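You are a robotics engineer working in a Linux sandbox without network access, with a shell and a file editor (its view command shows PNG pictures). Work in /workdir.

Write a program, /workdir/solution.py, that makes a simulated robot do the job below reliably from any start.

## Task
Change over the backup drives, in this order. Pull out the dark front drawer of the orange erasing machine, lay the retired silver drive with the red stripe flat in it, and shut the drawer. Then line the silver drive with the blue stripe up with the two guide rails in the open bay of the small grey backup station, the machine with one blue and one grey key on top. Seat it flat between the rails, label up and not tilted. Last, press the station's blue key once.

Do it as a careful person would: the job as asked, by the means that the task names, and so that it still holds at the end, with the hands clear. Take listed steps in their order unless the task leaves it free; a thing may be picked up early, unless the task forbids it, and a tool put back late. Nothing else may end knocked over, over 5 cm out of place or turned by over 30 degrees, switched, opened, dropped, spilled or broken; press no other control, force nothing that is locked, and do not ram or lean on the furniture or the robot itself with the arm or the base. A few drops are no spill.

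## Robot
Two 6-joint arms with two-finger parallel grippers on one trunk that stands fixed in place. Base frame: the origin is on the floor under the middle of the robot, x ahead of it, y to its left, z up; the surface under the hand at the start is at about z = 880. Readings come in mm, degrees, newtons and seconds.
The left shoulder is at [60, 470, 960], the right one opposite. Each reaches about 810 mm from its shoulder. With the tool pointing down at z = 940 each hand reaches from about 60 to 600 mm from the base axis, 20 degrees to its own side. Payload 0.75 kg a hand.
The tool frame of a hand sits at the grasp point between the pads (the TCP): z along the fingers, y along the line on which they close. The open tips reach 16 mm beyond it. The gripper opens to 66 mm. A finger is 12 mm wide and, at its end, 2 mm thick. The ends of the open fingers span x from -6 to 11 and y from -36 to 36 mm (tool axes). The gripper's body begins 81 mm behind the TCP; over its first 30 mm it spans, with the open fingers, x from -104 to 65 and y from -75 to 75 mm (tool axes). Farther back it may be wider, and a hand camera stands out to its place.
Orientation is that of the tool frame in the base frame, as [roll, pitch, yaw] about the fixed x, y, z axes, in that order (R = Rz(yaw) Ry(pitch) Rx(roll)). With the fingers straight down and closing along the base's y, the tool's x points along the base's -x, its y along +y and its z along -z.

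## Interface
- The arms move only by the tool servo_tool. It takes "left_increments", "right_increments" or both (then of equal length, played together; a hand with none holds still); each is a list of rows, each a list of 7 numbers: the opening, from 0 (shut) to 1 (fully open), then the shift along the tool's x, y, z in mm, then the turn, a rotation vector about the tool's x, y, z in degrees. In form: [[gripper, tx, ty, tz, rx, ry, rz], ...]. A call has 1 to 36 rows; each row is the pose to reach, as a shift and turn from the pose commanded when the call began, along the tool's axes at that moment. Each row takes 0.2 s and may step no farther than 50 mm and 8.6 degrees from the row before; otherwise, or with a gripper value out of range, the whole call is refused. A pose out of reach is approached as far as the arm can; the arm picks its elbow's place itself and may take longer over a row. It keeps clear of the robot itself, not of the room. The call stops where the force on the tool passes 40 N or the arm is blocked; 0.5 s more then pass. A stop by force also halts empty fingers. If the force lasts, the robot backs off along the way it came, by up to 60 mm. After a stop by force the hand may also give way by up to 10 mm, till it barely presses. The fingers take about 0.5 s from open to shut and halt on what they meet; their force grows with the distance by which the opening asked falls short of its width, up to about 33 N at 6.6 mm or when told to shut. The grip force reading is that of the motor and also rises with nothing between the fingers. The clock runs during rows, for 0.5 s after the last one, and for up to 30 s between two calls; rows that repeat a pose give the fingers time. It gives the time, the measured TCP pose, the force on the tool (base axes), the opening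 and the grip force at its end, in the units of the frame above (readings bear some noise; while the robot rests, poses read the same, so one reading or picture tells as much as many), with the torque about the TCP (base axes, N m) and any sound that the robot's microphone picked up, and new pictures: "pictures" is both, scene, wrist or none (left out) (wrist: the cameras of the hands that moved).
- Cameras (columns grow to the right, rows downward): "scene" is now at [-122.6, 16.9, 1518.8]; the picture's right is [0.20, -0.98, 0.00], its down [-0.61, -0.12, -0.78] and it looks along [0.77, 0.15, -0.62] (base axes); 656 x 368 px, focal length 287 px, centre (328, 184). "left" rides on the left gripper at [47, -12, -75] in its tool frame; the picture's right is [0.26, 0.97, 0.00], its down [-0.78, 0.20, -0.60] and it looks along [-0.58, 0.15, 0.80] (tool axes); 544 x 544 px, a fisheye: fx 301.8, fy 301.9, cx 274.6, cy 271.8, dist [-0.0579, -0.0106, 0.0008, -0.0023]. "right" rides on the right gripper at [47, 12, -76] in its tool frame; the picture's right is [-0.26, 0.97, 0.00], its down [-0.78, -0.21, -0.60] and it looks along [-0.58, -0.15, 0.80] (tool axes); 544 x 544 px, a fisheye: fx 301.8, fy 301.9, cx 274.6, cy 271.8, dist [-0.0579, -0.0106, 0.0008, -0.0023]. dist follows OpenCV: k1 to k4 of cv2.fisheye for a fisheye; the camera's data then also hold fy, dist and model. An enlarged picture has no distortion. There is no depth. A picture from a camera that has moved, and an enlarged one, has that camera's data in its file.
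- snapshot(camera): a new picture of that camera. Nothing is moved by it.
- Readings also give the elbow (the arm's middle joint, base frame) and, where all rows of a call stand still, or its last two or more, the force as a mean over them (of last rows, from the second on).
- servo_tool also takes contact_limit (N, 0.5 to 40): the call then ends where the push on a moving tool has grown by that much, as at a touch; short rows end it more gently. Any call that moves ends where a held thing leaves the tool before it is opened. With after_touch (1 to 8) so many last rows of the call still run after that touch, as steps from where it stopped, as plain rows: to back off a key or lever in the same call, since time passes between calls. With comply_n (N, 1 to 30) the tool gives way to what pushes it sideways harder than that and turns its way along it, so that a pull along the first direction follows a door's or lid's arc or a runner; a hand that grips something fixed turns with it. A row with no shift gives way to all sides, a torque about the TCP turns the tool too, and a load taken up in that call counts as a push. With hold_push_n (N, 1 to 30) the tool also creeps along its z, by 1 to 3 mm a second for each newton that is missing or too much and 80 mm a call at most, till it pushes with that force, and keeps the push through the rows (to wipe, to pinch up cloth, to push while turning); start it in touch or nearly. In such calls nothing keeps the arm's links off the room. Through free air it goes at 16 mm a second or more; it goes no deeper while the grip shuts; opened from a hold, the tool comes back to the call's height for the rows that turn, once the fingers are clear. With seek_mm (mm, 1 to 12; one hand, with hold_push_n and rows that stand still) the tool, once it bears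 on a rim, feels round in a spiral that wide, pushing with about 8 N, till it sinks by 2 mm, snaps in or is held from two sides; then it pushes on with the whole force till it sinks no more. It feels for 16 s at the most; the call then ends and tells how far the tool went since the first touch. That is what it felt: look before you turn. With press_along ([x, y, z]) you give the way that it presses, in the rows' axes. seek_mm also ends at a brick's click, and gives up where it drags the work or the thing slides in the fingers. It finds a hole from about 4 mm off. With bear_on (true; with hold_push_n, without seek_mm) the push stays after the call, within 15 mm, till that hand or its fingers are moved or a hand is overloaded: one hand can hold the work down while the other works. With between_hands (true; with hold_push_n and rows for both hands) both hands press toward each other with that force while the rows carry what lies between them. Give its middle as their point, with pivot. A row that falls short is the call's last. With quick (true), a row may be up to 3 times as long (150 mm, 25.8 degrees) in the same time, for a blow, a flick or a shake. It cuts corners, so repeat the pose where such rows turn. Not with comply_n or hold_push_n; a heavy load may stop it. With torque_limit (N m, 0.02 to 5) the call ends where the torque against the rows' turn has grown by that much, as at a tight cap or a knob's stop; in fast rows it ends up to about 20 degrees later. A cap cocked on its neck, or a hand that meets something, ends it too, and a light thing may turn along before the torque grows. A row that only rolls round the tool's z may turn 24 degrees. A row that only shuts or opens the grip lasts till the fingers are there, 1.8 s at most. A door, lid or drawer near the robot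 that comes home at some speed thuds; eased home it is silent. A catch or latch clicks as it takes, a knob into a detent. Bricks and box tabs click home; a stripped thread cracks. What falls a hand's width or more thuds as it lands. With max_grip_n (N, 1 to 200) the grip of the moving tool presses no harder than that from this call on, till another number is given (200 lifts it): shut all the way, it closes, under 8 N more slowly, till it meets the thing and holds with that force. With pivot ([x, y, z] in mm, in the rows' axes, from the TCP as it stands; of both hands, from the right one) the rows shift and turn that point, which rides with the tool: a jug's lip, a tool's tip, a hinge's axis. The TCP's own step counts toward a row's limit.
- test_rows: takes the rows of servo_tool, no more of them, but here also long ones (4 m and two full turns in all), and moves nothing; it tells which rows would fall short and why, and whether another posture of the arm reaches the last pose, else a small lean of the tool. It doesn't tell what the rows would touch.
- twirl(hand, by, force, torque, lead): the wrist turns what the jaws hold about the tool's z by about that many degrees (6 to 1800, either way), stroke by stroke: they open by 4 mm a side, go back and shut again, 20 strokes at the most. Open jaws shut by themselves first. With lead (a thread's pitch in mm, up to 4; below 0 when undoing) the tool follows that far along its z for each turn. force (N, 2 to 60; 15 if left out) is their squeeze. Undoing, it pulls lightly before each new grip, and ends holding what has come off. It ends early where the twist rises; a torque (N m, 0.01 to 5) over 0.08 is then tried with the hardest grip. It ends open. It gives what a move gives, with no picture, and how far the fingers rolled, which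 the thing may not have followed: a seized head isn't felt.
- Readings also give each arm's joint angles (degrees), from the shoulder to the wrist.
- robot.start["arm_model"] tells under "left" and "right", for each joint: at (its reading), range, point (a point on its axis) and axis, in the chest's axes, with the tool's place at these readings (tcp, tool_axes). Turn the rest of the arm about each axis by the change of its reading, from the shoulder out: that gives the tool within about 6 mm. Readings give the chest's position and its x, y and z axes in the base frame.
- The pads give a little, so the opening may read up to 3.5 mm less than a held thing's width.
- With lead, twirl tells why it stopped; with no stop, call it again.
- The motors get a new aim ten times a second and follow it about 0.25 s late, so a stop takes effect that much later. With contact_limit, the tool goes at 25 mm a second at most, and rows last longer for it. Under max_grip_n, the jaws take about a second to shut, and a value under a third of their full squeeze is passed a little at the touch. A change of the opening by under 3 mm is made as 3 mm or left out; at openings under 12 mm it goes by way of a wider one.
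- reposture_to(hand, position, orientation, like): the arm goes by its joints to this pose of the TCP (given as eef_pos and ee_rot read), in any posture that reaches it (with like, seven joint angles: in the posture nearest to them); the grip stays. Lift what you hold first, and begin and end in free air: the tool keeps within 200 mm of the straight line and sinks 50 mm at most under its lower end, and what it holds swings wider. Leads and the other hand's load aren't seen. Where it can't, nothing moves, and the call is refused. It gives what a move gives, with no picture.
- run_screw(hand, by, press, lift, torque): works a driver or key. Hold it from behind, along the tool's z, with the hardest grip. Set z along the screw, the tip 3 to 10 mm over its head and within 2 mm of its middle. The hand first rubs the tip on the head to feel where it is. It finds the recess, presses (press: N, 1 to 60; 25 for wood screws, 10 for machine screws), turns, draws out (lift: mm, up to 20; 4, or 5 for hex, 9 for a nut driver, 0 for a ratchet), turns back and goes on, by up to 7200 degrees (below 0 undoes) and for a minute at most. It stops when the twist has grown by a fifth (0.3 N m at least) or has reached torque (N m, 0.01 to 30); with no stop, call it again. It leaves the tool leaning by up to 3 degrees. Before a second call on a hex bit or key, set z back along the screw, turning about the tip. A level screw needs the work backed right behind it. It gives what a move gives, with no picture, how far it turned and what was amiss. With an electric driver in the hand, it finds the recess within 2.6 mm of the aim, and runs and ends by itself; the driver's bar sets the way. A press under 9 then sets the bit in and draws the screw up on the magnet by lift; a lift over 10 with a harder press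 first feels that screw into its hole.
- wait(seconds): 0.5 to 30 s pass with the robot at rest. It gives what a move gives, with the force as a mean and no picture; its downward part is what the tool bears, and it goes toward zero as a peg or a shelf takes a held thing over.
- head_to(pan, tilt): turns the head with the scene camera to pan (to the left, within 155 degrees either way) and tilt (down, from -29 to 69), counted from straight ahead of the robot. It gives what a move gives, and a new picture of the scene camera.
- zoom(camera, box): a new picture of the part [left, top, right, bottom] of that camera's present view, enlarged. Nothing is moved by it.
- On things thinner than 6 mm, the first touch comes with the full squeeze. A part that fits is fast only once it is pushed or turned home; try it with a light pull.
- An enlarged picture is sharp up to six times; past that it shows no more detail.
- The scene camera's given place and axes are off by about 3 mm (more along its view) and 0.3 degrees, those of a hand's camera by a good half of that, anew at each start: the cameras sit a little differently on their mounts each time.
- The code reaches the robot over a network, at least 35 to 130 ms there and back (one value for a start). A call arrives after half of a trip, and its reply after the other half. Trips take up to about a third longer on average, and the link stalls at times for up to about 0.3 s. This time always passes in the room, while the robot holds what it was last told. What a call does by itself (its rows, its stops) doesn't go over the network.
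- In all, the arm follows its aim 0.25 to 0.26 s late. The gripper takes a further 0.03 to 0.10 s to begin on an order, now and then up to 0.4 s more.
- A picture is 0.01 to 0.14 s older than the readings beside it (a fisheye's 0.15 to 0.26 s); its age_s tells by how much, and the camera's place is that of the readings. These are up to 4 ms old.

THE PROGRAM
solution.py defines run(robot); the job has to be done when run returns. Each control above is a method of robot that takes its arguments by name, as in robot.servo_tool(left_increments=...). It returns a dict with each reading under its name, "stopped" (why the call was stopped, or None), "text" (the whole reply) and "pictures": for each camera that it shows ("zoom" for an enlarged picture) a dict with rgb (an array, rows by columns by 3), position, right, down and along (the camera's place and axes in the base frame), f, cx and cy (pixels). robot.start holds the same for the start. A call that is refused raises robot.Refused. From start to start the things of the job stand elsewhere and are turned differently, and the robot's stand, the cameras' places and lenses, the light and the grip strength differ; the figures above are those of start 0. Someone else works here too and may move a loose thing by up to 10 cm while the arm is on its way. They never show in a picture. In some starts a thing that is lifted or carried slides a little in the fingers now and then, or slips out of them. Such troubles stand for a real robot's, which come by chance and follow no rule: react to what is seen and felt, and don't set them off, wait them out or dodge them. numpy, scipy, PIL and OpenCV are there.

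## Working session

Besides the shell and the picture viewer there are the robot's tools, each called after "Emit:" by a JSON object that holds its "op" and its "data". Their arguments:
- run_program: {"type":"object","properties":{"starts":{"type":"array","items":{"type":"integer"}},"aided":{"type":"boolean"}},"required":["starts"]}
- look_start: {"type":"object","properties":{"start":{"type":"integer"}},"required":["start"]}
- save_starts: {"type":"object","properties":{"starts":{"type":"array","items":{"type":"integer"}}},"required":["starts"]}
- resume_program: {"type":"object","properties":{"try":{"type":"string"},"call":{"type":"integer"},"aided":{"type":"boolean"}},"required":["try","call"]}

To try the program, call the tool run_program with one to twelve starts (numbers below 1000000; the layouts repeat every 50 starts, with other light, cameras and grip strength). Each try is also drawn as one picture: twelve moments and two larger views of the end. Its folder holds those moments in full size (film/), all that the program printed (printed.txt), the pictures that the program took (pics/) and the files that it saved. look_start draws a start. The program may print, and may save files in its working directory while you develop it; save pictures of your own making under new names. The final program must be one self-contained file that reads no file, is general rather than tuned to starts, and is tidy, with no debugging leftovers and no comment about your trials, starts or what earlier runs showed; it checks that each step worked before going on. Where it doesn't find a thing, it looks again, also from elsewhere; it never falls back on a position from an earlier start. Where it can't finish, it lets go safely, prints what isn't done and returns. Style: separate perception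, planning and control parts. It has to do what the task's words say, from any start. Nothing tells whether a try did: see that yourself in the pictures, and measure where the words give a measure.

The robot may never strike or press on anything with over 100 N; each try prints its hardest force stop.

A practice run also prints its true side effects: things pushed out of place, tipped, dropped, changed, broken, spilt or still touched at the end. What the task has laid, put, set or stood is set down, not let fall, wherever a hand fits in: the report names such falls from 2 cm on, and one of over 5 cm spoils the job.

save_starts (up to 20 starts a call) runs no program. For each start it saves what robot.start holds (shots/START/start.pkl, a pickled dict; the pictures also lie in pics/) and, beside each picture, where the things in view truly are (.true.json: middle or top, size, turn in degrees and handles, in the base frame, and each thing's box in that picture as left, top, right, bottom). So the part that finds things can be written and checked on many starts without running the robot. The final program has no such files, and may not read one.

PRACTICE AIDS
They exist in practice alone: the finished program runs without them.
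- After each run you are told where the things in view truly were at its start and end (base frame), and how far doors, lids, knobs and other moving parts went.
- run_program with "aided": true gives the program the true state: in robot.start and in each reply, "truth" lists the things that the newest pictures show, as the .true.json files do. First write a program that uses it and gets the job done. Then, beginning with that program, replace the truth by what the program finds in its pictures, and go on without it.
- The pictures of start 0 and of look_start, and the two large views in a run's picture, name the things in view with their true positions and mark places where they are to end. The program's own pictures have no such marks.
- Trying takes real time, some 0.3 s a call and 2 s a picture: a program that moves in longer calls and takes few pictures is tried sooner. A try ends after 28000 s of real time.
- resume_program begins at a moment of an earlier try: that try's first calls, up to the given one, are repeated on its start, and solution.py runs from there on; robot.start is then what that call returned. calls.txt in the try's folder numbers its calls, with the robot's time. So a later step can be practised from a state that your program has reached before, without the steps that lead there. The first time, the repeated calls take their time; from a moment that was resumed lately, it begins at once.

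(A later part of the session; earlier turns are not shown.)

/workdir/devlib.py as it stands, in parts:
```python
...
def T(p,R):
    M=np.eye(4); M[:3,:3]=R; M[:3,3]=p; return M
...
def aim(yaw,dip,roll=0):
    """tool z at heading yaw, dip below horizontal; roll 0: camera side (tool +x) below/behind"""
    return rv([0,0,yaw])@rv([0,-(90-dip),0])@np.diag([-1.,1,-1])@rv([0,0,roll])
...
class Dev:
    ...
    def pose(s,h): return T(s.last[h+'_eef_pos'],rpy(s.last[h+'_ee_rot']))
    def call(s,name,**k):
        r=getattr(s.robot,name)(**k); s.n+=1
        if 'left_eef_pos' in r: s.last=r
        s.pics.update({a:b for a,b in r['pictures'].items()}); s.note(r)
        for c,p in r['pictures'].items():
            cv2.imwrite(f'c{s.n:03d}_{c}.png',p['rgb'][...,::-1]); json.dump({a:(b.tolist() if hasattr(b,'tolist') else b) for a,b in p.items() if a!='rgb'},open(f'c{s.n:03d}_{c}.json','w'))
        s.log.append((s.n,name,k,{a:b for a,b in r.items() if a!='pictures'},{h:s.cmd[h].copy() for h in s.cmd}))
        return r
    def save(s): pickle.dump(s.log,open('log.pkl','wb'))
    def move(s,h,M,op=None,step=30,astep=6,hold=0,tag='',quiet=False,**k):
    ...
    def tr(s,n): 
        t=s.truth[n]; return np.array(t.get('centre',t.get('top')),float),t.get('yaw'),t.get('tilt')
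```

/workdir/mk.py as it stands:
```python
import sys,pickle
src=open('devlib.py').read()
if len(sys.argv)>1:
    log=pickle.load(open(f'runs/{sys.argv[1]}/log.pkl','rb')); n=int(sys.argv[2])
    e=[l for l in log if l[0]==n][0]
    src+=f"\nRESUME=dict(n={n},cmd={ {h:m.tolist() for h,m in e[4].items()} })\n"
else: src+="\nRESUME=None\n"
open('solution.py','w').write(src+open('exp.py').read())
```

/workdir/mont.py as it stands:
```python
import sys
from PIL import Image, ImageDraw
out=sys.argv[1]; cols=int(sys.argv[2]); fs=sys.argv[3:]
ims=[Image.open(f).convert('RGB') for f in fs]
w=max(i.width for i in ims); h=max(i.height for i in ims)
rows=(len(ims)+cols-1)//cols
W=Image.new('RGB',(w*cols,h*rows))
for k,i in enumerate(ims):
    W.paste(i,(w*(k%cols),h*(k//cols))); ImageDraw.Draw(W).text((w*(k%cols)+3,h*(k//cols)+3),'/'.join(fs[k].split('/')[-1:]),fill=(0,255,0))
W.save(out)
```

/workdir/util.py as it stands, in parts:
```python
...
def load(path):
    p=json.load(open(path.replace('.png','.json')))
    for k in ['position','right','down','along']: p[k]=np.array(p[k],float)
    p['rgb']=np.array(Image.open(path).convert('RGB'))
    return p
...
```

View /workdir/tmp/m.png

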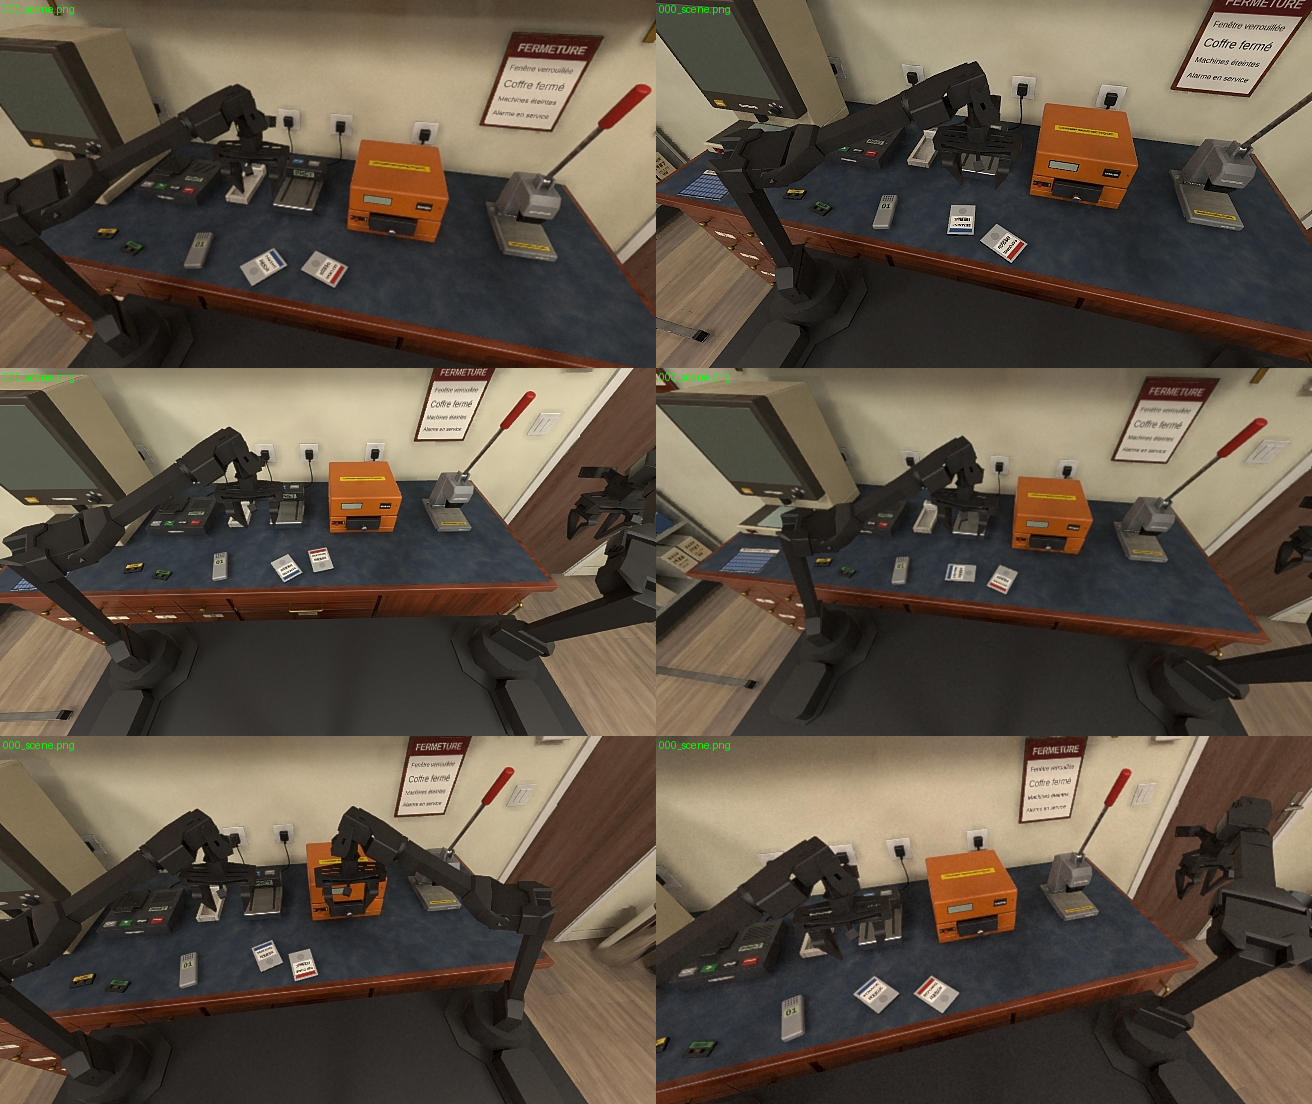

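View /workdir/start0/pics/000_scene.png

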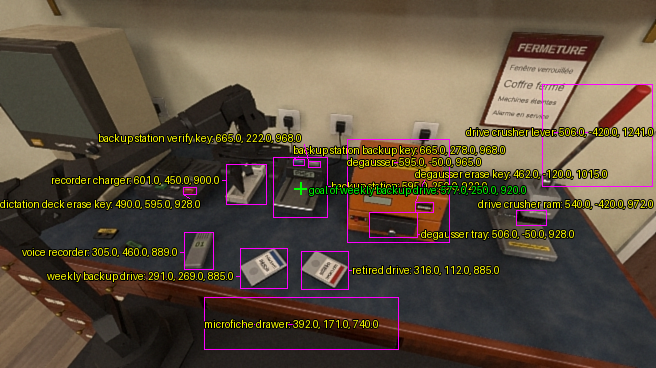

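```bash
cd /workdir; python -c "
import pickle
S=pickle.load(open('shots/0/start.pkl','rb'))
for h in ['left','right']: print({k:S['arm_model'][h][k] for k in ['at','range']})
print(S.keys())
L=pickle.load(open('runs/010_start0/log.pkl','rb'))
print(L[-3][3]['text']); print(L[-3][3].keys())
L=pickle.load(open('runs/005_start0/log.pkl','rb'))
for l in L[:6]:
    if l[1]=='servo_tool':
        for h in ['left','right']: print(l[0],h,l[4][h][:3,3],l[3][h+'_eef_pos'],l[3][h+'_ee_rot'])
"; ls runs/010_start0 | head -50 | tr '\n' ' '; ls runs/005_start0 | tr '\n' ' '
```

```text
{'at': [37.92, -2.87, 0.0, 80.72, 0.1, 102.78, 37.73], 'range': [[-175.0, 175.0], [-104.0, 70.0], [0.0, 0.0], [2.0, 178.0], [-175.0, 175.0], [-105.0, 126.0], [-175.0, 175.0]]}
{'at': [-28.6, 3.13, 0.0, 74.96, -0.17, 103.28, -28.66], 'range': [[-175.0, 175.0], [-104.0, 70.0], [0.0, 0.0], [2.0, 178.0], [-175.0, 175.0], [-105.0, 126.0], [-175.0, 175.0]]}
dict_keys(['stopped', 'text', 'clock', 'left_eef_pos', 'left_ee_rot', 'left_wrist_force', 'left_torque', 'left_finger_gap', 'left_grip_force', 'left_joint angles', 'left_elbow', 'right_eef_pos', 'right_ee_rot', 'right_wrist_force', 'right_torque', 'right_finger_gap', 'right_grip_force', 'right_joint angles', 'right_elbow', 'chest position', 'chest axes', 'head pan, tilt', 'pictures', 'arm_model'])
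clock: 127.2
left_eef_pos: [469.8, 250.5, 960.3]
left_ee_rot: [108.2, -3.1, 90.0]
left_wrist_force: [-7.9, 8.0, 3.0]
left_torque: [-0.04, 0.3, -0.24]
left_finger_gap: 8.8
left_grip_force: 33.0
left_joint angles: [45.3, 10.1, 0.0, 127.6, -111.9, 47.8, 45.7]
left_elbow: [138.1, 391.0, 1245.0]
right_eef_pos: [198.8, -330.5, 1093.9]
right_ee_rot: [-178.1, 20.3, -179.2]
right_wrist_force: [-0.4, 3.3, -7.5]
right_torque: [0.27, -0.26, 0.06]
right_finger_gap: 52.7
right_grip_force: 0.2
right_joint angles: [64.5, -37.5, 0.0, 118.5, -19.0, 91.4, 62.2]
right_elbow: [2.0, -592.0, 1234.0]
left joints allow a turn about the tool's z of: [220.0, -130.0]
chest position: [-0.1, -0.1, 959.9]
chest axes: [[1.0, 0.0, 0.0], [0.0, 1.0, 0.0], [0.0, 0.0, 1.0]]
head pan, tilt: [4.9, 50.0]
dict_keys(['stopped', 'text', 'clock', 'left_eef_pos', 'left_ee_rot', 'left_wrist_force', 'left_torque', 'left_finger_gap', 'left_grip_force', 'left_joint angles', 'left_elbow', 'right_eef_pos', 'right_ee_rot', 'right_wrist_force', 'right_torque', 'right_finger_gap', 'right_grip_force', 'right_joint angles', 'right_elbow', "left joints allow a turn about the tool's z of", 'chest position', 'chest axes', 'head pan, tilt', 'truth'])
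27 left [ 300.  330. 1100.] [303.4, 327.1, 1098.2] [179.6, -0.7, -179.9]
27 right [427.36169591 -50.         937.14715287] [426.4, -54.2, 931.3] [-177.2, 55.2, -177.8]
28 left [ 300.  330. 1100.] [303.4, 327.2, 1098.4] [179.6, -0.6, -179.9]
28 right [427.36169591 -50.         937.14715287] [421.1, -43.6, 931.3] [-178.1, 55.1, -176.8]
29 left [ 300.  330. 1100.] [303.4, 327.2, 1098.4] [179.6, -0.6, -179.9]
29 right [417.36169591 -50.         937.14715287] [418.7, -43.6, 931.3] [-178.0, 55.5, -177.0]
30 left [ 300.  330. 1100.] [303.4, 327.2, 1098.4] [179.6, -0.6, -179.9]
30 right [407.36169591 -50.         937.14715287] [408.9, -43.6, 930.9] [-177.9, 55.7, -177.0]
31 left [ 300.  330. 1100.] [303.4, 327.2, 1098.4] [179.6, -0.6, -179.9]
31 right [387.36169591 -50.         937.14715287] [388.4, -43.7, 930.7] [-178.2, 55.7, -177.1]
c061_scene.json c061_scene.png c064_left.json c064_left.png c071_left.json c071_left.png c074_left.json c074_left.png c077_left.json c077_left.png c084_left.json c084_left.png c085_left.json c085_left.png c086_left.json c086_left.png c087_left.json c087_left.png c088_left.json c088_left.png c089_left.json c089_left.png c089_scene.json c089_scene.png c090_zoom.json c090_zoom.png c091_left.json c091_left.png c094_left.json c094_left.png c095_zoom.json c095_zoom.png c098_left.json c098_left.png c099_zoom.json c099_zoom.png c102_left.json c102_left.png c103_zoom.json c103_zoom.png calls.txt film film.png log.pkl pics printed.txt solution.py c026_scene.json c026_scene.png c027_right.json c027_right.png c028_right.json c028_right.png c029_right.json c029_right.png c030_right.json c030_right.png c031_right.json c031_right.png c032_right.json c032_right.png c033_right.json c033_right.png c034_right.json c034_right.png c037_scene.json c037_scene.png c038_zoom.json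 c038_zoom.png c039_left.json c039_left.png c040_zoom.json c040_zoom.png c042_left.json c042_left.png c043_left.json c043_left.png c044_left.json c044_left.png c045_left.json c045_left.png calls.txt film film.png log.pkl pics printed.txt solution.py 
```

```bash
cd /workdir; cat > exp.py <<'EOF'
def run(robot):
    d=Dev(robot); tags={}
    def shot(cam,tag):
        d.call('snapshot',camera=cam); tags[tag]=(d.n,cam)
    def zoom(X,w,tag):
        d.zoom('scene',X,w); tags[tag]=(d.n,'zoom')
    def go(h,p,R,op=1): d.move(h,T(p,R),op=op,step=40,astep=8,quiet=True)
    down=aim(0,90)
    for h,sg in [('left',1),('right',-1)]:
        p=d.pose(h)[:3,3]; go(h,[260,p[1],1125],down); go(h,[260,sg*430,1125],down)
    d.call('head_to',pan=5,tilt=50); tags['scene']=(d.n,'scene')
    b,yb,_=d.tr('weekly backup drive'); r,yr,_=d.tr('retired drive'); bay=d.tr('backup station bay')[0]
    edge=bay[0]-377; dy=bay[1]-300; front=edge+265; f=d.pics['scene']['f']
    zoom([edge+170,dy+150,890],f*1.0,'desk'); zoom(b,f*.42,'zb'); zoom(r,f*.42,'zr'); zoom(bay+[0,0,10],112,'zs'); zoom([front-30,dy,950],f*.55,'zd')
    go('left',[b[0]-30,b[1],1000],down); go('left',[b[0]-30,b[1],960],down); shot('left','Lb0')
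    go('left',[b[0],b[1]-30,960],aim(90,90)); shot('left','Lb1')
    go('left',[b[0]-30,b[1],960],down); go('left',[b[0],b[1]+30,960],aim(-90,90)); shot('left','Lb2')
    go('left',[r[0]-20,r[1]+25,960],aim(-55,65),0); shot('left','Lr')
    go('left',[edge,b[1],1020],aim(0,50,90))
    go('left',[edge-50,b[1]-15,965],aim(0,15,90)); shot('left','Lh')
    go('left',[bay[0]-120,bay[1],975],aim(0,15,90),.14); shot('left','Lsh')
    go('left',[bay[0]-70,bay[1],1000],aim(-20,50,0),0); shot('left','Ls')
    go('left',[bay[0]+50,bay[1]+40,1015],aim(-25,45,0),0); shot('left','Lk')
    go('left',[300,350,1100],aim(0,80,0)); go('left',[260,430,1125],down)
    go('right',[front-150,dy,1010],aim(0,35)); go('right',[front-90,dy,965],aim(0,35)); shot('right','Rk')
    go('right',[front-150,dy,1030],aim(0,45,0))
    go('right',[front-100,dy,1030],aim(0,45,-90),.14); shot('right','Rt')
    go('right',[edge,dy+100,1020],aim(0,35,-90))
    go('right',[edge-50,min(r[1],75),965],aim(0,15,-90)); shot('right','Rh')
    go('right',[edge+20,dy+50,1030],aim(0,50,-45))
    go('right',[r[0]-20,r[1]-35,960],aim(55,60),0); shot('right','Rr')
    d.save(); pickle.dump(dict(tags=tags,truth=d.truth,arm=robot.start['arm_model']),open('tags.pkl','wb'))
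EOF
python mk.py
```

```text
(no output)
```

Emit:
{"op": "run_program", "data": {"starts": [1,2,3,7,13,18], "aided": true}}

```text
start 1: the program ran to its end; ended at 52 s after 43 calls; force stops 0; side effects: none; picture: runs/011_start1/film.png
truly, at the start (base frame, mm): degausser tray middle [506.0, -100.0, 928.0], slid to 0.0 (shut 0.0, open 145.0); retired drive middle [281.0, 69.0, 885.0], turned 154.0 degrees; weekly backup drive middle [328.0, 194.0, 885.0], turned 102.0 degrees; backup station bay top [577.0, 200.0, 920.0], turned -90.0 degrees; backup station backup key middle [665.0, 228.0, 968.0], slid to -0.0 (shut 0.0, open 2.0); drive crusher lever middle [506.0, -470.0, 1241.0], turned to -0.0 degrees (shut 0.0, open 52.0); drive crusher ram middle [540.0, -470.0, 972.0], slid to -0.0 (shut 0.0, open 30.0); voice recorder middle [305.0, 410.0, 889.0], turned -76.0 degrees; degausser erase key middle [462.0, -170.0, 1015.0], slid to -0.0 (shut 0.0, open 2.0); microfiche drawer middle [392.0, 120.0, 740.0], slid to 0.0 (shut 0.0, open 343.0); backup station middle [595.0, 200.0, 922.0], turned -90.0 degrees; degausser middle [595.0, -100.0, 965.0], turned -90.0 degrees; backup station verify key middle [665.0, 172.0, 968.0], slid to -0.0 (shut 0.0, open 2.0)
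truly, at the end (base frame, mm): degausser tray middle [506.0, -100.0, 928.0], slid to 0.0 (shut 0.0, open 145.0); retired drive middle [279.0, 11.0, 885.0], turned 155.0 degrees; weekly backup drive middle [328.0, 194.0, 885.0], turned 102.0 degrees; backup station bay top [577.0, 200.0, 920.0], turned -90.0 degrees; backup station backup key middle [665.0, 228.0, 968.0], slid to -0.0 (shut 0.0, open 2.0); degausser power switch middle [459.0, 1.0, 938.0], slid to 0.0 (shut 0.0, open 12.0); voice recorder middle [305.0, 410.0, 889.0], turned -76.0 degrees; microfiche drawer middle [392.0, 120.0, 740.0], slid to 0.0 (shut 0.0, open 343.0); degausser erase key middle [462.0, -170.0, 1015.0], slid to -0.0 (shut 0.0, open 2.0); dictation cassette middle [275.0, 600.0, 884.0], turned -102.0 degrees; dictation deck erase key middle [490.0, 545.0, 928.0], slid to -0.0 (shut 0.0, open 2.0); degausser middle [595.0, -100.0, 965.0], turned -90.0 degrees; dictation deck play key middle [490.0, 645.0, 928.0], slid to -0.0 (shut 0.0, open 2.0); dictation cassette middle [305.0, 710.0, 884.0], turned -81.0 degrees; backup station middle [595.0, 200.0, 922.0], turned -90.0 degrees; dictation deck rewind key middle [490.0, 695.0, 928.0], slid to -0.0 (shut 0.0, open 2.0)
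truly, parts that move: degausser tray slides from 0 (shut) to 145 (open) mm: 0 at the start, 0 to 0 on the way, 0 at the end; backup station backup key slides from 0 (shut) to 2 (open) mm: -0 at the start, -0 to -0 on the way, -0 at the end; drive crusher lever turns from 0 (shut) to 52 (open) degrees: -0 at the start, -0 to -0 on the way, -0 at the end; drive crusher ram slides from 0 (shut) to 30 (open) mm: -0 at the start, -0 to -0 on the way, -0 at the end; degausser erase key slides from 0 (shut) to 2 (open) mm: -0 at the start, -0 to -0 on the way, -0 at the end; microfiche drawer slides from 0 (shut) to 343 (open) mm: 0 at the start, 0 to 0 on the way, 0 at the end; backup station verify key slides from 0 (shut) to 2 (open) mm: -0 at the start, -0 to -0 on the way, -0 at the end; dictation deck erase key slides from 0 (shut) to 2 (open) mm: -0 at the start, -0 to -0 on the way, -0 at the end

start 2: the program ran to its end; ended at 53 s after 43 calls; force stops 0; side effects: none; picture: runs/011_start2/film.png
truly, at the start (base frame, mm): degausser tray middle [556.0, -150.0, 928.0], slid to 0.0 (shut 0.0, open 145.0); retired drive middle [377.0, 14.0, 885.0], turned -76.0 degrees; weekly backup drive middle [343.0, 132.0, 885.0], turned 124.0 degrees; backup station bay top [627.0, 150.0, 920.0], turned -90.0 degrees; backup station backup key middle [715.0, 178.0, 968.0], slid to -0.0 (shut 0.0, open 2.0); voice recorder middle [355.0, 360.0, 889.0], turned -76.0 degrees; drive crusher lever middle [556.0, -520.0, 1241.0], turned to -0.0 degrees (shut 0.0, open 52.0); drive crusher ram middle [590.0, -520.0, 972.0], slid to 0.0 (shut 0.0, open 30.0); backup station middle [645.0, 150.0, 922.0], turned -90.0 degrees; microfiche drawer middle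 [442.0, 70.0, 740.0], slid to 0.0 (shut 0.0, open 343.0); backup station verify key middle [715.0, 122.0, 968.0], slid to -0.0 (shut 0.0, open 2.0); degausser erase key middle [512.0, -220.0, 1015.0], slid to -0.0 (shut 0.0, open 2.0); dictation deck erase key middle [540.0, 495.0, 928.0], slid to -0.0 (shut 0.0, open 2.0)
truly, at the end (base frame, mm): degausser tray middle [556.0, -150.0, 928.0], slid to 0.0 (shut 0.0, open 145.0); retired drive middle [377.0, 14.0, 885.0], turned -76.0 degrees; weekly backup drive middle [343.0, 132.0, 885.0], turned 124.0 degrees; backup station bay top [627.0, 150.0, 920.0], turned -90.0 degrees; backup station backup key middle [715.0, 178.0, 968.0], slid to -0.0 (shut 0.0, open 2.0); degausser power switch middle [509.0, -49.0, 938.0], slid to 0.0 (shut 0.0, open 12.0); microfiche drawer middle [442.0, 70.0, 740.0], slid to 0.0 (shut 0.0, open 343.0); degausser erase key middle [512.0, -220.0, 1015.0], slid to -0.0 (shut 0.0, open 2.0); voice recorder middle [355.0, 360.0, 889.0], turned -76.0 degrees; dictation cassette middle [325.0, 550.0, 884.0], turned -102.0 degrees; degausser middle [645.0, -150.0, 965.0], turned -90.0 degrees; dictation cassette middle [355.0, 660.0, 884.0], turned -81.0 degrees; dictation deck erase key middle [540.0, 495.0, 928.0], slid to -0.0 (shut 0.0, open 2.0); backup station middle [645.0, 150.0, 922.0], turned -90.0 degrees; dictation deck stop key middle [540.0, 545.0, 928.0], slid to -0.0 (shut 0.0, open 2.0); cassette drawer middle [442.0, 70.0, 595.0], slid to 0.0 (shut 0.0, open 343.0)
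truly, parts that move: degausser tray slides from 0 (shut) to 145 (open) mm: 0 at the start, 0 to 0 on the way, 0 at the end; backup station backup key slides from 0 (shut) to 2 (open) mm: -0 at the start, -0 to -0 on the way, -0 at the end; drive crusher lever turns from 0 (shut) to 52 (open) degrees: -0 at the start, -0 to -0 on the way, -0 at the end; drive crusher ram slides from 0 (shut) to 30 (open) mm: 0 at the start, 0 to 0 on the way, 0 at the end; microfiche drawer slides from 0 (shut) to 343 (open) mm: 0 at the start, 0 to 0 on the way, 0 at the end; backup station verify key slides from 0 (shut) to 2 (open) mm: -0 at the start, -0 to -0 on the way, -0 at the end; degausser erase key slides from 0 (shut) to 2 (open) mm: -0 at the start, -0 to -0 on the way, -0 at the end; dictation deck erase key slides from 0 (shut) to 2 (open) mm: -0 at the start, -0 to -0 on the way, -0 at the end

start 3: the program ran to its end; ended at 49 s after 43 calls; force stops 0; side effects: none; picture: runs/011_start3/film.png
truly, at the start (base frame, mm): degausser tray middle [506.0, -150.0, 928.0], slid to 0.0 (shut 0.0, open 145.0); retired drive middle [313.0, 0.0, 885.0], turned 69.0 degrees; weekly backup drive middle [321.0, 147.0, 885.0], turned 3.0 degrees; backup station bay top [577.0, 150.0, 920.0], turned -90.0 degrees; backup station backup key middle [665.0, 178.0, 968.0], slid to -0.0 (shut 0.0, open 2.0); drive crusher lever middle [506.0, -520.0, 1241.0], turned to -0.0 degrees (shut 0.0, open 52.0); drive crusher ram middle [540.0, -520.0, 972.0], slid to 0.0 (shut 0.0, open 30.0); voice recorder middle [305.0, 360.0, 889.0], turned -76.0 degrees; degausser erase key middle [462.0, -220.0, 1015.0], slid to -0.0 (shut 0.0, open 2.0); backup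 station middle [595.0, 150.0, 922.0], turned -90.0 degrees; microfiche drawer middle [392.0, 70.0, 740.0], slid to 0.0 (shut 0.0, open 343.0); backup station verify key middle [665.0, 122.0, 968.0], slid to -0.0 (shut 0.0, open 2.0); degausser middle [595.0, -150.0, 965.0], turned -90.0 degrees
truly, at the end (base frame, mm): degausser tray middle [506.0, -150.0, 928.0], slid to 0.0 (shut 0.0, open 145.0); retired drive middle [313.0, 0.0, 885.0], turned 69.0 degrees; weekly backup drive middle [321.0, 147.0, 885.0], turned 3.0 degrees; backup station bay top [577.0, 150.0, 920.0], turned -90.0 degrees; backup station backup key middle [665.0, 178.0, 968.0], slid to -0.0 (shut 0.0, open 2.0); degausser power switch middle [459.0, -49.0, 938.0], slid to 0.0 (shut 0.0, open 12.0); voice recorder middle [305.0, 360.0, 889.0], turned -76.0 degrees; degausser erase key middle [462.0, -220.0, 1015.0], slid to -0.0 (shut 0.0, open 2.0); microfiche drawer middle [392.0, 70.0, 740.0], slid to 0.0 (shut 0.0, open 343.0); dictation cassette middle [275.0, 550.0, 884.0], turned -102.0 degrees; dictation deck erase key middle [490.0, 495.0, 928.0], slid to -0.0 (shut 0.0, open 2.0); dictation deck stop key middle [490.0, 545.0, 928.0], slid to -0.0 (shut 0.0, open 2.0); dictation cassette middle [305.0, 660.0, 884.0], turned -81.0 degrees; degausser middle [595.0, -150.0, 965.0], turned -90.0 degrees; backup station middle [595.0, 150.0, 922.0], turned -90.0 degrees; dictation deck middle [565.0, 570.0, 909.0], turned -90.0 degrees
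truly, parts that move: degausser tray slides from 0 (shut) to 145 (open) mm: 0 at the start, 0 to 0 on the way, 0 at the end; backup station backup key slides from 0 (shut) to 2 (open) mm: -0 at the start, -0 to -0 on the way, -0 at the end; drive crusher lever turns from 0 (shut) to 52 (open) degrees: -0 at the start, -0 to -0 on the way, -0 at the end; drive crusher ram slides from 0 (shut) to 30 (open) mm: 0 at the start, 0 to 0 on the way, 0 at the end; degausser erase key slides from 0 (shut) to 2 (open) mm: -0 at the start, -0 to -0 on the way, -0 at the end; microfiche drawer slides from 0 (shut) to 343 (open) mm: 0 at the start, 0 to 0 on the way, 0 at the end; backup station verify key slides from 0 (shut) to 2 (open) mm: -0 at the start, -0 to -0 on the way, -0 at the end; dictation deck erase key slides from 0 (shut) to 2 (open) mm: -0 at the start, -0 to -0 on the way, -0 at the end

start 7: the program ran to its end; ended at 52 s after 43 calls; force stops 0; side effects: none; picture: runs/011_start7/film.png
truly, at the start (base frame, mm): degausser tray middle [506.0, -100.0, 928.0], slid to 0.0 (shut 0.0, open 145.0); retired drive middle [287.0, 52.0, 885.0], turned -18.0 degrees; weekly backup drive middle [288.0, 217.0, 885.0], turned 177.0 degrees; backup station bay top [577.0, 200.0, 920.0], turned -90.0 degrees; backup station backup key middle [665.0, 228.0, 968.0], slid to -0.0 (shut 0.0, open 2.0); drive crusher lever middle [506.0, -470.0, 1241.0], turned to -0.0 degrees (shut 0.0, open 52.0); voice recorder middle [305.0, 410.0, 889.0], turned -76.0 degrees; drive crusher ram middle [540.0, -470.0, 972.0], slid to 0.0 (shut 0.0, open 30.0); backup station middle [595.0, 200.0, 922.0], turned -90.0 degrees; backup station verify key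 middle [665.0, 172.0, 968.0], slid to -0.0 (shut 0.0, open 2.0); degausser erase key middle [462.0, -170.0, 1015.0], slid to -0.0 (shut 0.0, open 2.0); microfiche drawer middle [392.0, 120.0, 740.0], slid to 0.0 (shut 0.0, open 343.0); degausser middle [595.0, -100.0, 965.0], turned -90.0 degrees; recorder charger middle [601.0, 400.0, 900.0], turned -90.0 degrees
truly, at the end (base frame, mm): degausser tray middle [506.0, -100.0, 928.0], slid to 0.0 (shut 0.0, open 145.0); retired drive middle [287.0, 52.0, 885.0], turned -18.0 degrees; weekly backup drive middle [288.0, 217.0, 885.0], turned 177.0 degrees; backup station bay top [577.0, 200.0, 920.0], turned -90.0 degrees; backup station backup key middle [665.0, 228.0, 968.0], slid to -0.0 (shut 0.0, open 2.0); degausser power switch middle [459.0, 1.0, 938.0], slid to 0.0 (shut 0.0, open 12.0); voice recorder middle [305.0, 410.0, 889.0], turned -76.0 degrees; microfiche drawer middle [392.0, 120.0, 740.0], slid to 0.0 (shut 0.0, open 343.0); dictation cassette middle [275.0, 600.0, 884.0], turned -102.0 degrees; degausser erase key middle [462.0, -170.0, 1015.0], slid to -0.0 (shut 0.0, open 2.0); dictation deck erase key middle [490.0, 545.0, 928.0], slid to -0.0 (shut 0.0, open 2.0); dictation cassette middle [305.0, 710.0, 884.0], turned -81.0 degrees; degausser middle [595.0, -100.0, 965.0], turned -90.0 degrees; dictation deck rewind key middle [490.0, 695.0, 928.0], slid to -0.0 (shut 0.0, open 2.0); backup station middle [595.0, 200.0, 922.0], turned -90.0 degrees; index d drawer middle [404.0, 497.0, 742.0], slid to 0.0 (shut 0.0, open 343.0)
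truly, parts that move: degausser tray slides from 0 (shut) to 145 (open) mm: 0 at the start, 0 to 0 on the way, 0 at the end; backup station backup key slides from 0 (shut) to 2 (open) mm: -0 at the start, -0 to -0 on the way, -0 at the end; drive crusher lever turns from 0 (shut) to 52 (open) degrees: -0 at the start, -0 to -0 on the way, -0 at the end; drive crusher ram slides from 0 (shut) to 30 (open) mm: 0 at the start, 0 to 0 on the way, 0 at the end; backup station verify key slides from 0 (shut) to 2 (open) mm: -0 at the start, -0 to -0 on the way, -0 at the end; degausser erase key slides from 0 (shut) to 2 (open) mm: -0 at the start, -0 to -0 on the way, -0 at the end; microfiche drawer slides from 0 (shut) to 343 (open) mm: 0 at the start, 0 to 0 on the way, 0 at the end; dictation deck erase key slides from 0 (shut) to 2 (open) mm: -0 at the start, -0 to -0 on the way, -0 at the end

start 13: the program ran to its end; ended at 49 s after 43 calls; force stops 0; side effects: none; picture: runs/011_start13/film.png
truly, at the start (base frame, mm): degausser tray middle [506.0, -50.0, 928.0], slid to 0.0 (shut 0.0, open 145.0); retired drive middle [304.0, 116.0, 885.0], turned -67.0 degrees; weekly backup drive middle [317.0, 241.0, 885.0], turned 136.0 degrees; backup station bay top [577.0, 250.0, 920.0], turned -90.0 degrees; backup station backup key middle [665.0, 278.0, 968.0], slid to -0.0 (shut 0.0, open 2.0); drive crusher lever middle [506.0, -420.0, 1241.0], turned to -0.0 degrees (shut 0.0, open 52.0); degausser power switch middle [459.0, 51.0, 938.0], slid to 0.0 (shut 0.0, open 12.0); drive crusher ram middle [540.0, -420.0, 972.0], slid to 0.0 (shut 0.0, open 30.0); voice recorder middle [305.0, 460.0, 889.0], turned -76.0 degrees; degausser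 erase key middle [462.0, -120.0, 1015.0], slid to -0.0 (shut 0.0, open 2.0); backup station middle [595.0, 250.0, 922.0], turned -90.0 degrees; microfiche drawer middle [392.0, 170.0, 740.0], slid to 0.0 (shut 0.0, open 343.0); backup station verify key middle [665.0, 222.0, 968.0], slid to -0.0 (shut 0.0, open 2.0); degausser middle [595.0, -50.0, 965.0], turned -90.0 degrees
truly, at the end (base frame, mm): degausser tray middle [506.0, -50.0, 928.0], slid to 0.0 (shut 0.0, open 145.0); retired drive middle [304.0, 116.0, 885.0], turned -67.0 degrees; weekly backup drive middle [317.0, 241.0, 885.0], turned 136.0 degrees; backup station bay top [577.0, 250.0, 920.0], turned -90.0 degrees; backup station backup key middle [665.0, 278.0, 968.0], slid to -0.0 (shut 0.0, open 2.0); degausser power switch middle [459.0, 51.0, 938.0], slid to 0.0 (shut 0.0, open 12.0); voice recorder middle [305.0, 460.0, 889.0], turned -76.0 degrees; microfiche drawer middle [392.0, 170.0, 740.0], slid to 0.0 (shut 0.0, open 343.0); degausser erase key middle [462.0, -120.0, 1015.0], slid to -0.0 (shut 0.0, open 2.0); dictation cassette middle [275.0, 650.0, 884.0], turned -102.0 degrees; degausser middle [595.0, -50.0, 965.0], turned -90.0 degrees; backup station middle [595.0, 250.0, 922.0], turned -90.0 degrees; dictation deck play key middle [490.0, 695.0, 928.0], slid to -0.0 (shut 0.0, open 2.0); backup station verify key middle [665.0, 222.0, 968.0], slid to -0.0 (shut 0.0, open 2.0); dictation cassette middle [305.0, 760.0, 884.0], turned -81.0 degrees; index d drawer middle [404.0, 547.0, 742.0], slid to 0.0 (shut 0.0, open 343.0)
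truly, parts that move: degausser tray slides from 0 (shut) to 145 (open) mm: 0 at the start, 0 to 0 on the way, 0 at the end; backup station backup key slides from 0 (shut) to 2 (open) mm: -0 at the start, -0 to -0 on the way, -0 at the end; drive crusher lever turns from 0 (shut) to 52 (open) degrees: -0 at the start, -0 to -0 on the way, -0 at the end; degausser power switch slides from 0 (shut) to 12 (open) mm: 0 at the start, 0 to 0 on the way, 0 at the end; drive crusher ram slides from 0 (shut) to 30 (open) mm: 0 at the start, 0 to 0 on the way, 0 at the end; degausser erase key slides from 0 (shut) to 2 (open) mm: -0 at the start, -0 to -0 on the way, -0 at the end; microfiche drawer slides from 0 (shut) to 343 (open) mm: 0 at the start, 0 to 0 on the way, 0 at the end; backup station verify key slides from 0 (shut) to 2 (open) mm: -0 at the start, -0 to -0 on the way, -0 at the end

start 18: the program ran to its end; ended at 49 s after 43 calls; force stops 0; side effects: none; picture: runs/011_start18/film.png
truly, at the start (base frame, mm): degausser tray middle [556.0, -50.0, 928.0], slid to 0.0 (shut 0.0, open 145.0); retired drive middle [373.0, 104.0, 885.0], turned 99.0 degrees; weekly backup drive middle [355.0, 263.0, 885.0], turned -114.0 degrees; backup station bay top [627.0, 250.0, 920.0], turned -90.0 degrees; backup station backup key middle [715.0, 278.0, 968.0], slid to -0.0 (shut 0.0, open 2.0); drive crusher lever middle [556.0, -420.0, 1241.0], turned to -0.0 degrees (shut 0.0, open 52.0); voice recorder middle [355.0, 460.0, 889.0], turned -76.0 degrees; drive crusher ram middle [590.0, -420.0, 972.0], slid to 0.0 (shut 0.0, open 30.0); microfiche drawer middle [442.0, 170.0, 740.0], slid to 0.0 (shut 0.0, open 343.0); degausser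 erase key middle [512.0, -120.0, 1015.0], slid to -0.0 (shut 0.0, open 2.0); backup station middle [645.0, 250.0, 922.0], turned -90.0 degrees
truly, at the end (base frame, mm): degausser tray middle [556.0, -50.0, 928.0], slid to 0.0 (shut 0.0, open 145.0); retired drive middle [373.0, 104.0, 885.0], turned 99.0 degrees; weekly backup drive middle [355.0, 263.0, 885.0], turned -114.0 degrees; backup station bay top [627.0, 250.0, 920.0], turned -90.0 degrees; backup station backup key middle [715.0, 278.0, 968.0], slid to -0.0 (shut 0.0, open 2.0); degausser power switch middle [509.0, 51.0, 938.0], slid to 0.0 (shut 0.0, open 12.0); degausser erase key middle [512.0, -120.0, 1015.0], slid to -0.0 (shut 0.0, open 2.0); voice recorder middle [355.0, 460.0, 889.0], turned -76.0 degrees; microfiche drawer middle [442.0, 170.0, 740.0], slid to 0.0 (shut 0.0, open 343.0); degausser middle [645.0, -50.0, 965.0], turned -90.0 degrees; dictation cassette middle [325.0, 650.0, 884.0], turned -102.0 degrees; backup station middle [645.0, 250.0, 922.0], turned -90.0 degrees; dictation deck erase key middle [540.0, 595.0, 928.0], slid to -0.0 (shut 0.0, open 2.0); cassette drawer middle [442.0, 170.0, 595.0], slid to 0.0 (shut 0.0, open 343.0); backup station verify key middle [715.0, 222.0, 968.0], slid to -0.0 (shut 0.0, open 2.0); dictation cassette middle [355.0, 760.0, 884.0], turned -81.0 degrees
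truly, parts that move: degausser tray slides from 0 (shut) to 145 (open) mm: 0 at the start, 0 to 0 on the way, 0 at the end; backup station backup key slides from 0 (shut) to 2 (open) mm: -0 at the start, -0 to -0 on the way, -0 at the end; drive crusher lever turns from 0 (shut) to 52 (open) degrees: -0 at the start, -0 to -0 on the way, -0 at the end; drive crusher ram slides from 0 (shut) to 30 (open) mm: 0 at the start, 0 to 0 on the way, 0 at the end; microfiche drawer slides from 0 (shut) to 343 (open) mm: 0 at the start, 0 to 0 on the way, 0 at the end; degausser erase key slides from 0 (shut) to 2 (open) mm: -0 at the start, -0 to -0 on the way, -0 at the end; dictation deck erase key slides from 0 (shut) to 2 (open) mm: -0 at the start, -0 to -0 on the way, -0 at the end; dictation deck stop key slides from 0 (shut) to 2 (open) mm: -0 at the start, -0 to -0 on the way, -0 at the end
```

```bash
cd /workdir; cat > tg.py <<'EOF'
import pickle,sys
def tagfile(run,tag):
    n,c=pickle.load(open(f'runs/{run}/tags.pkl','rb'))['tags'][tag]; return f'runs/{run}/c{n:03d}_{c}.png'
if __name__=='__main__':
    print(' '.join(tagfile(r,t) for r in sys.argv[1].split(',') for t in sys.argv[2].split(',')))
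EOF
cat runs/011_start*/printed.txt | head; python mont.py tmp/m.png 2 $(python tg.py 011_start2 scene,desk,zs,zd) $(python tg.py 011_start13 zs,zd); python mont.py tmp/m2.png 3 $(python tg.py 011_start7 Lb0,Lr,Lsh,Ls,Lk,Rk)
```

```text
(no output)
```

View /workdir/tmp/m.png

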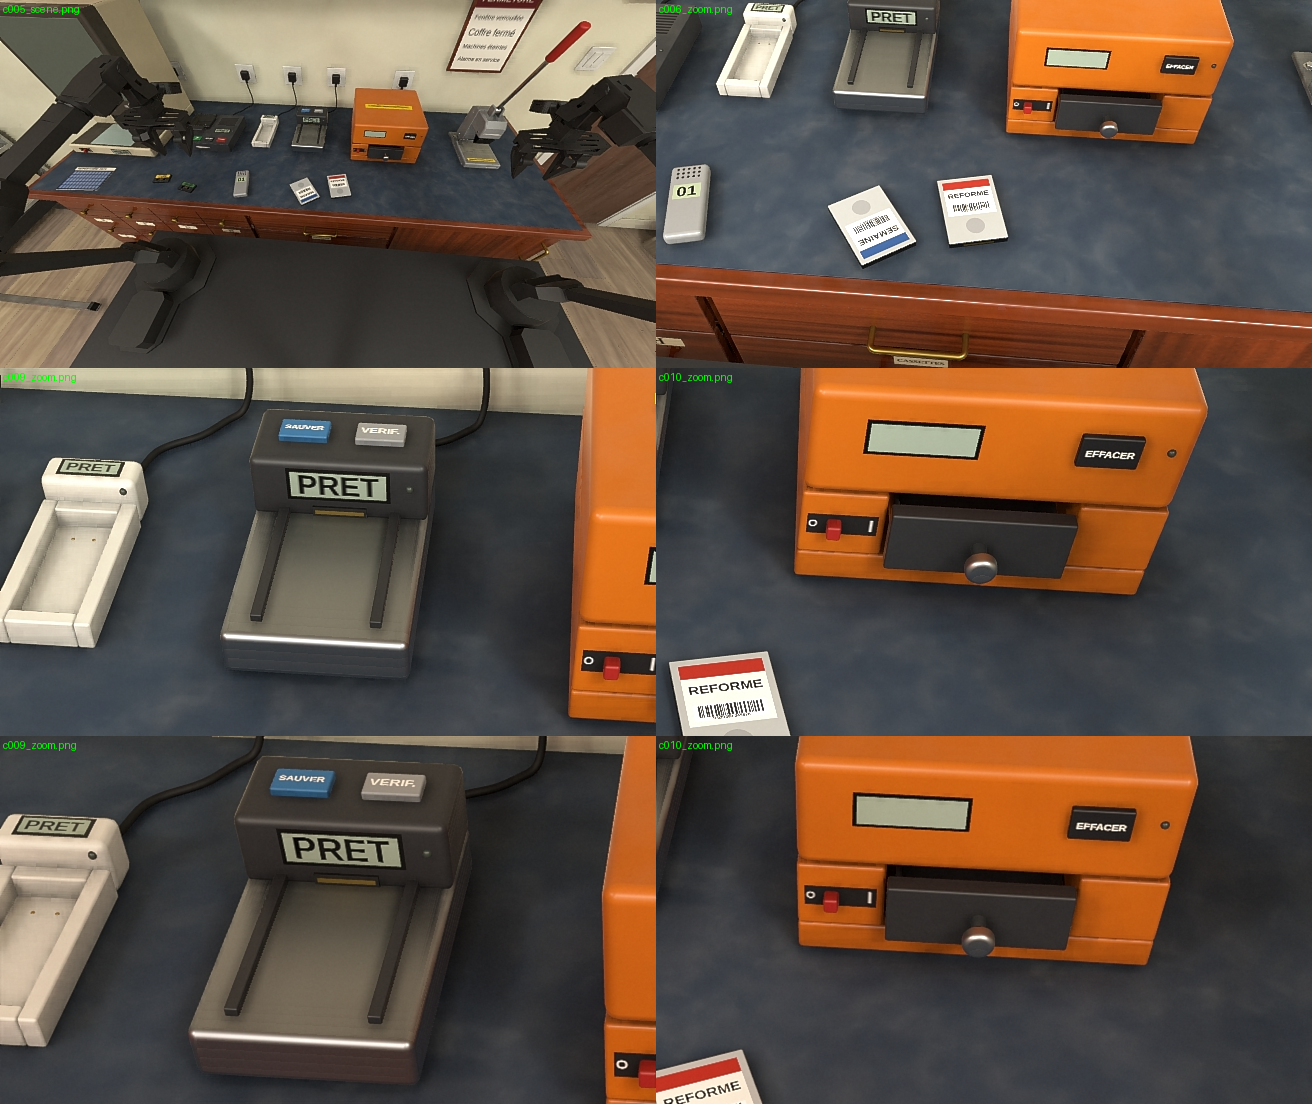

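View /workdir/tmp/m2.png

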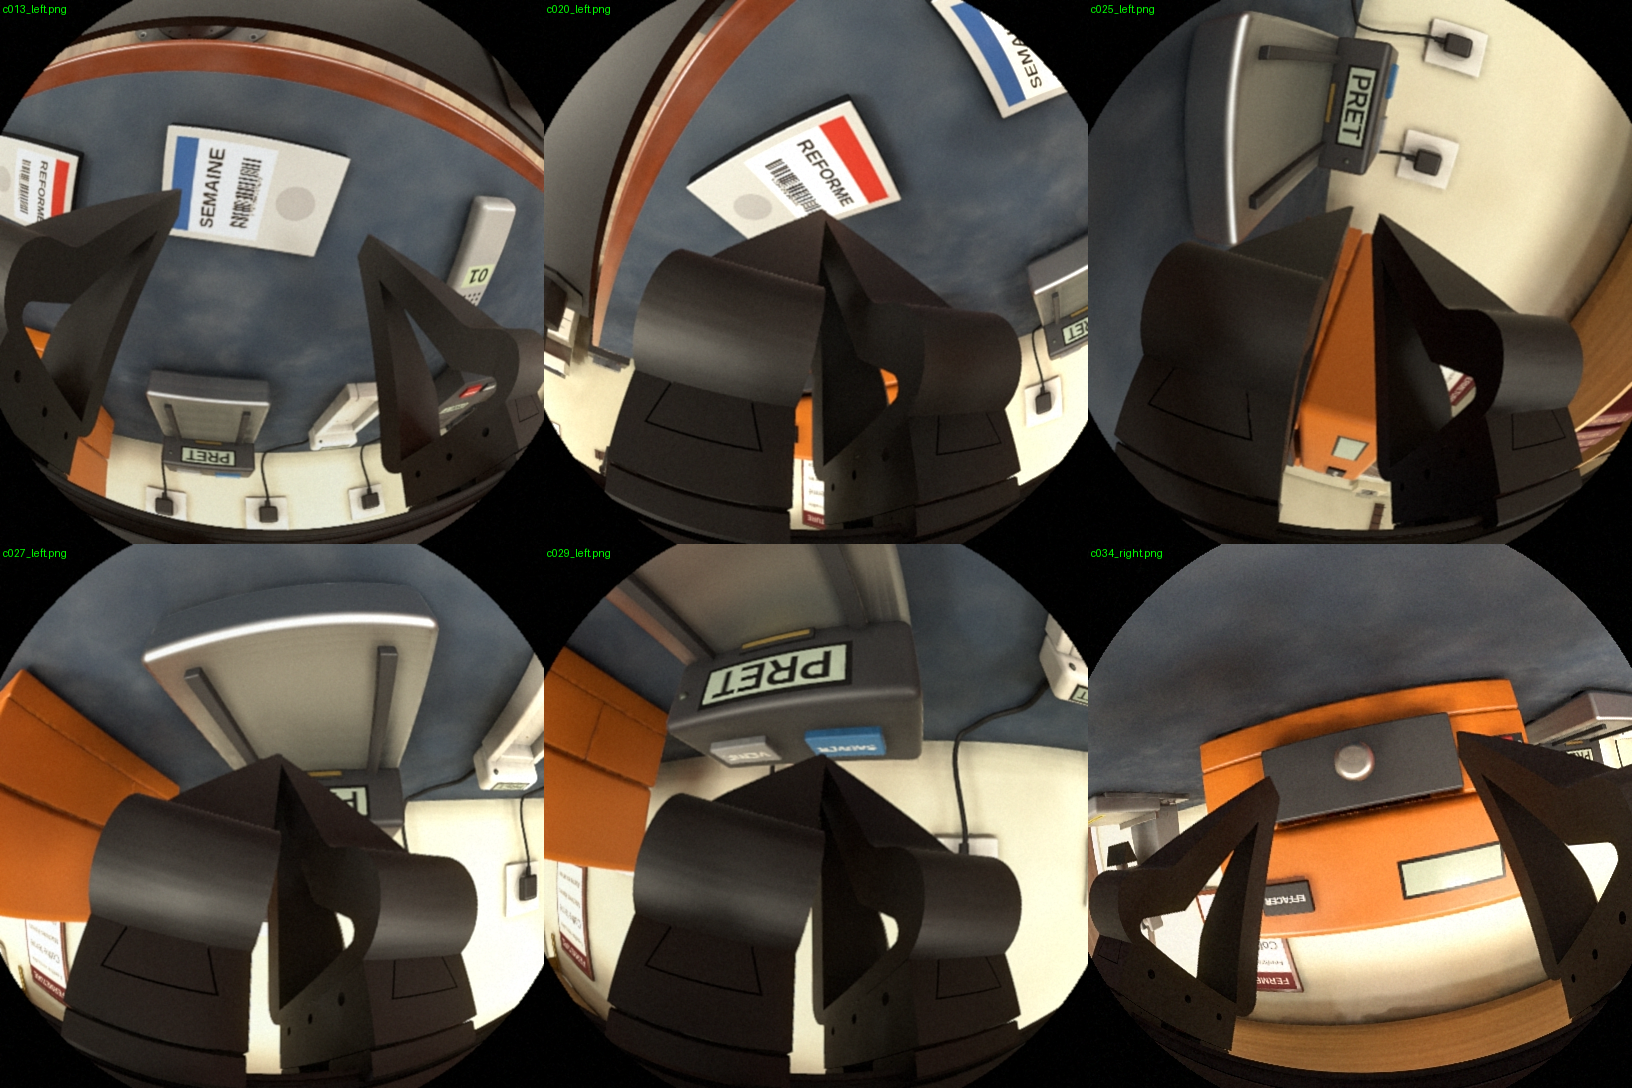

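```bash
cd /workdir; python mont.py tmp/m.png 2 runs/005_start0/c038_zoom.png runs/005_start0/c040_zoom.png runs/010_start0/c103_zoom.png runs/010_start0/c090_zoom.png; python mont.py tmp/m2.png 3 runs/010_start0/c071_left.png runs/010_start0/c102_left.png $(python tg.py 011_start7 Rt)
```

```text
(no output)
```

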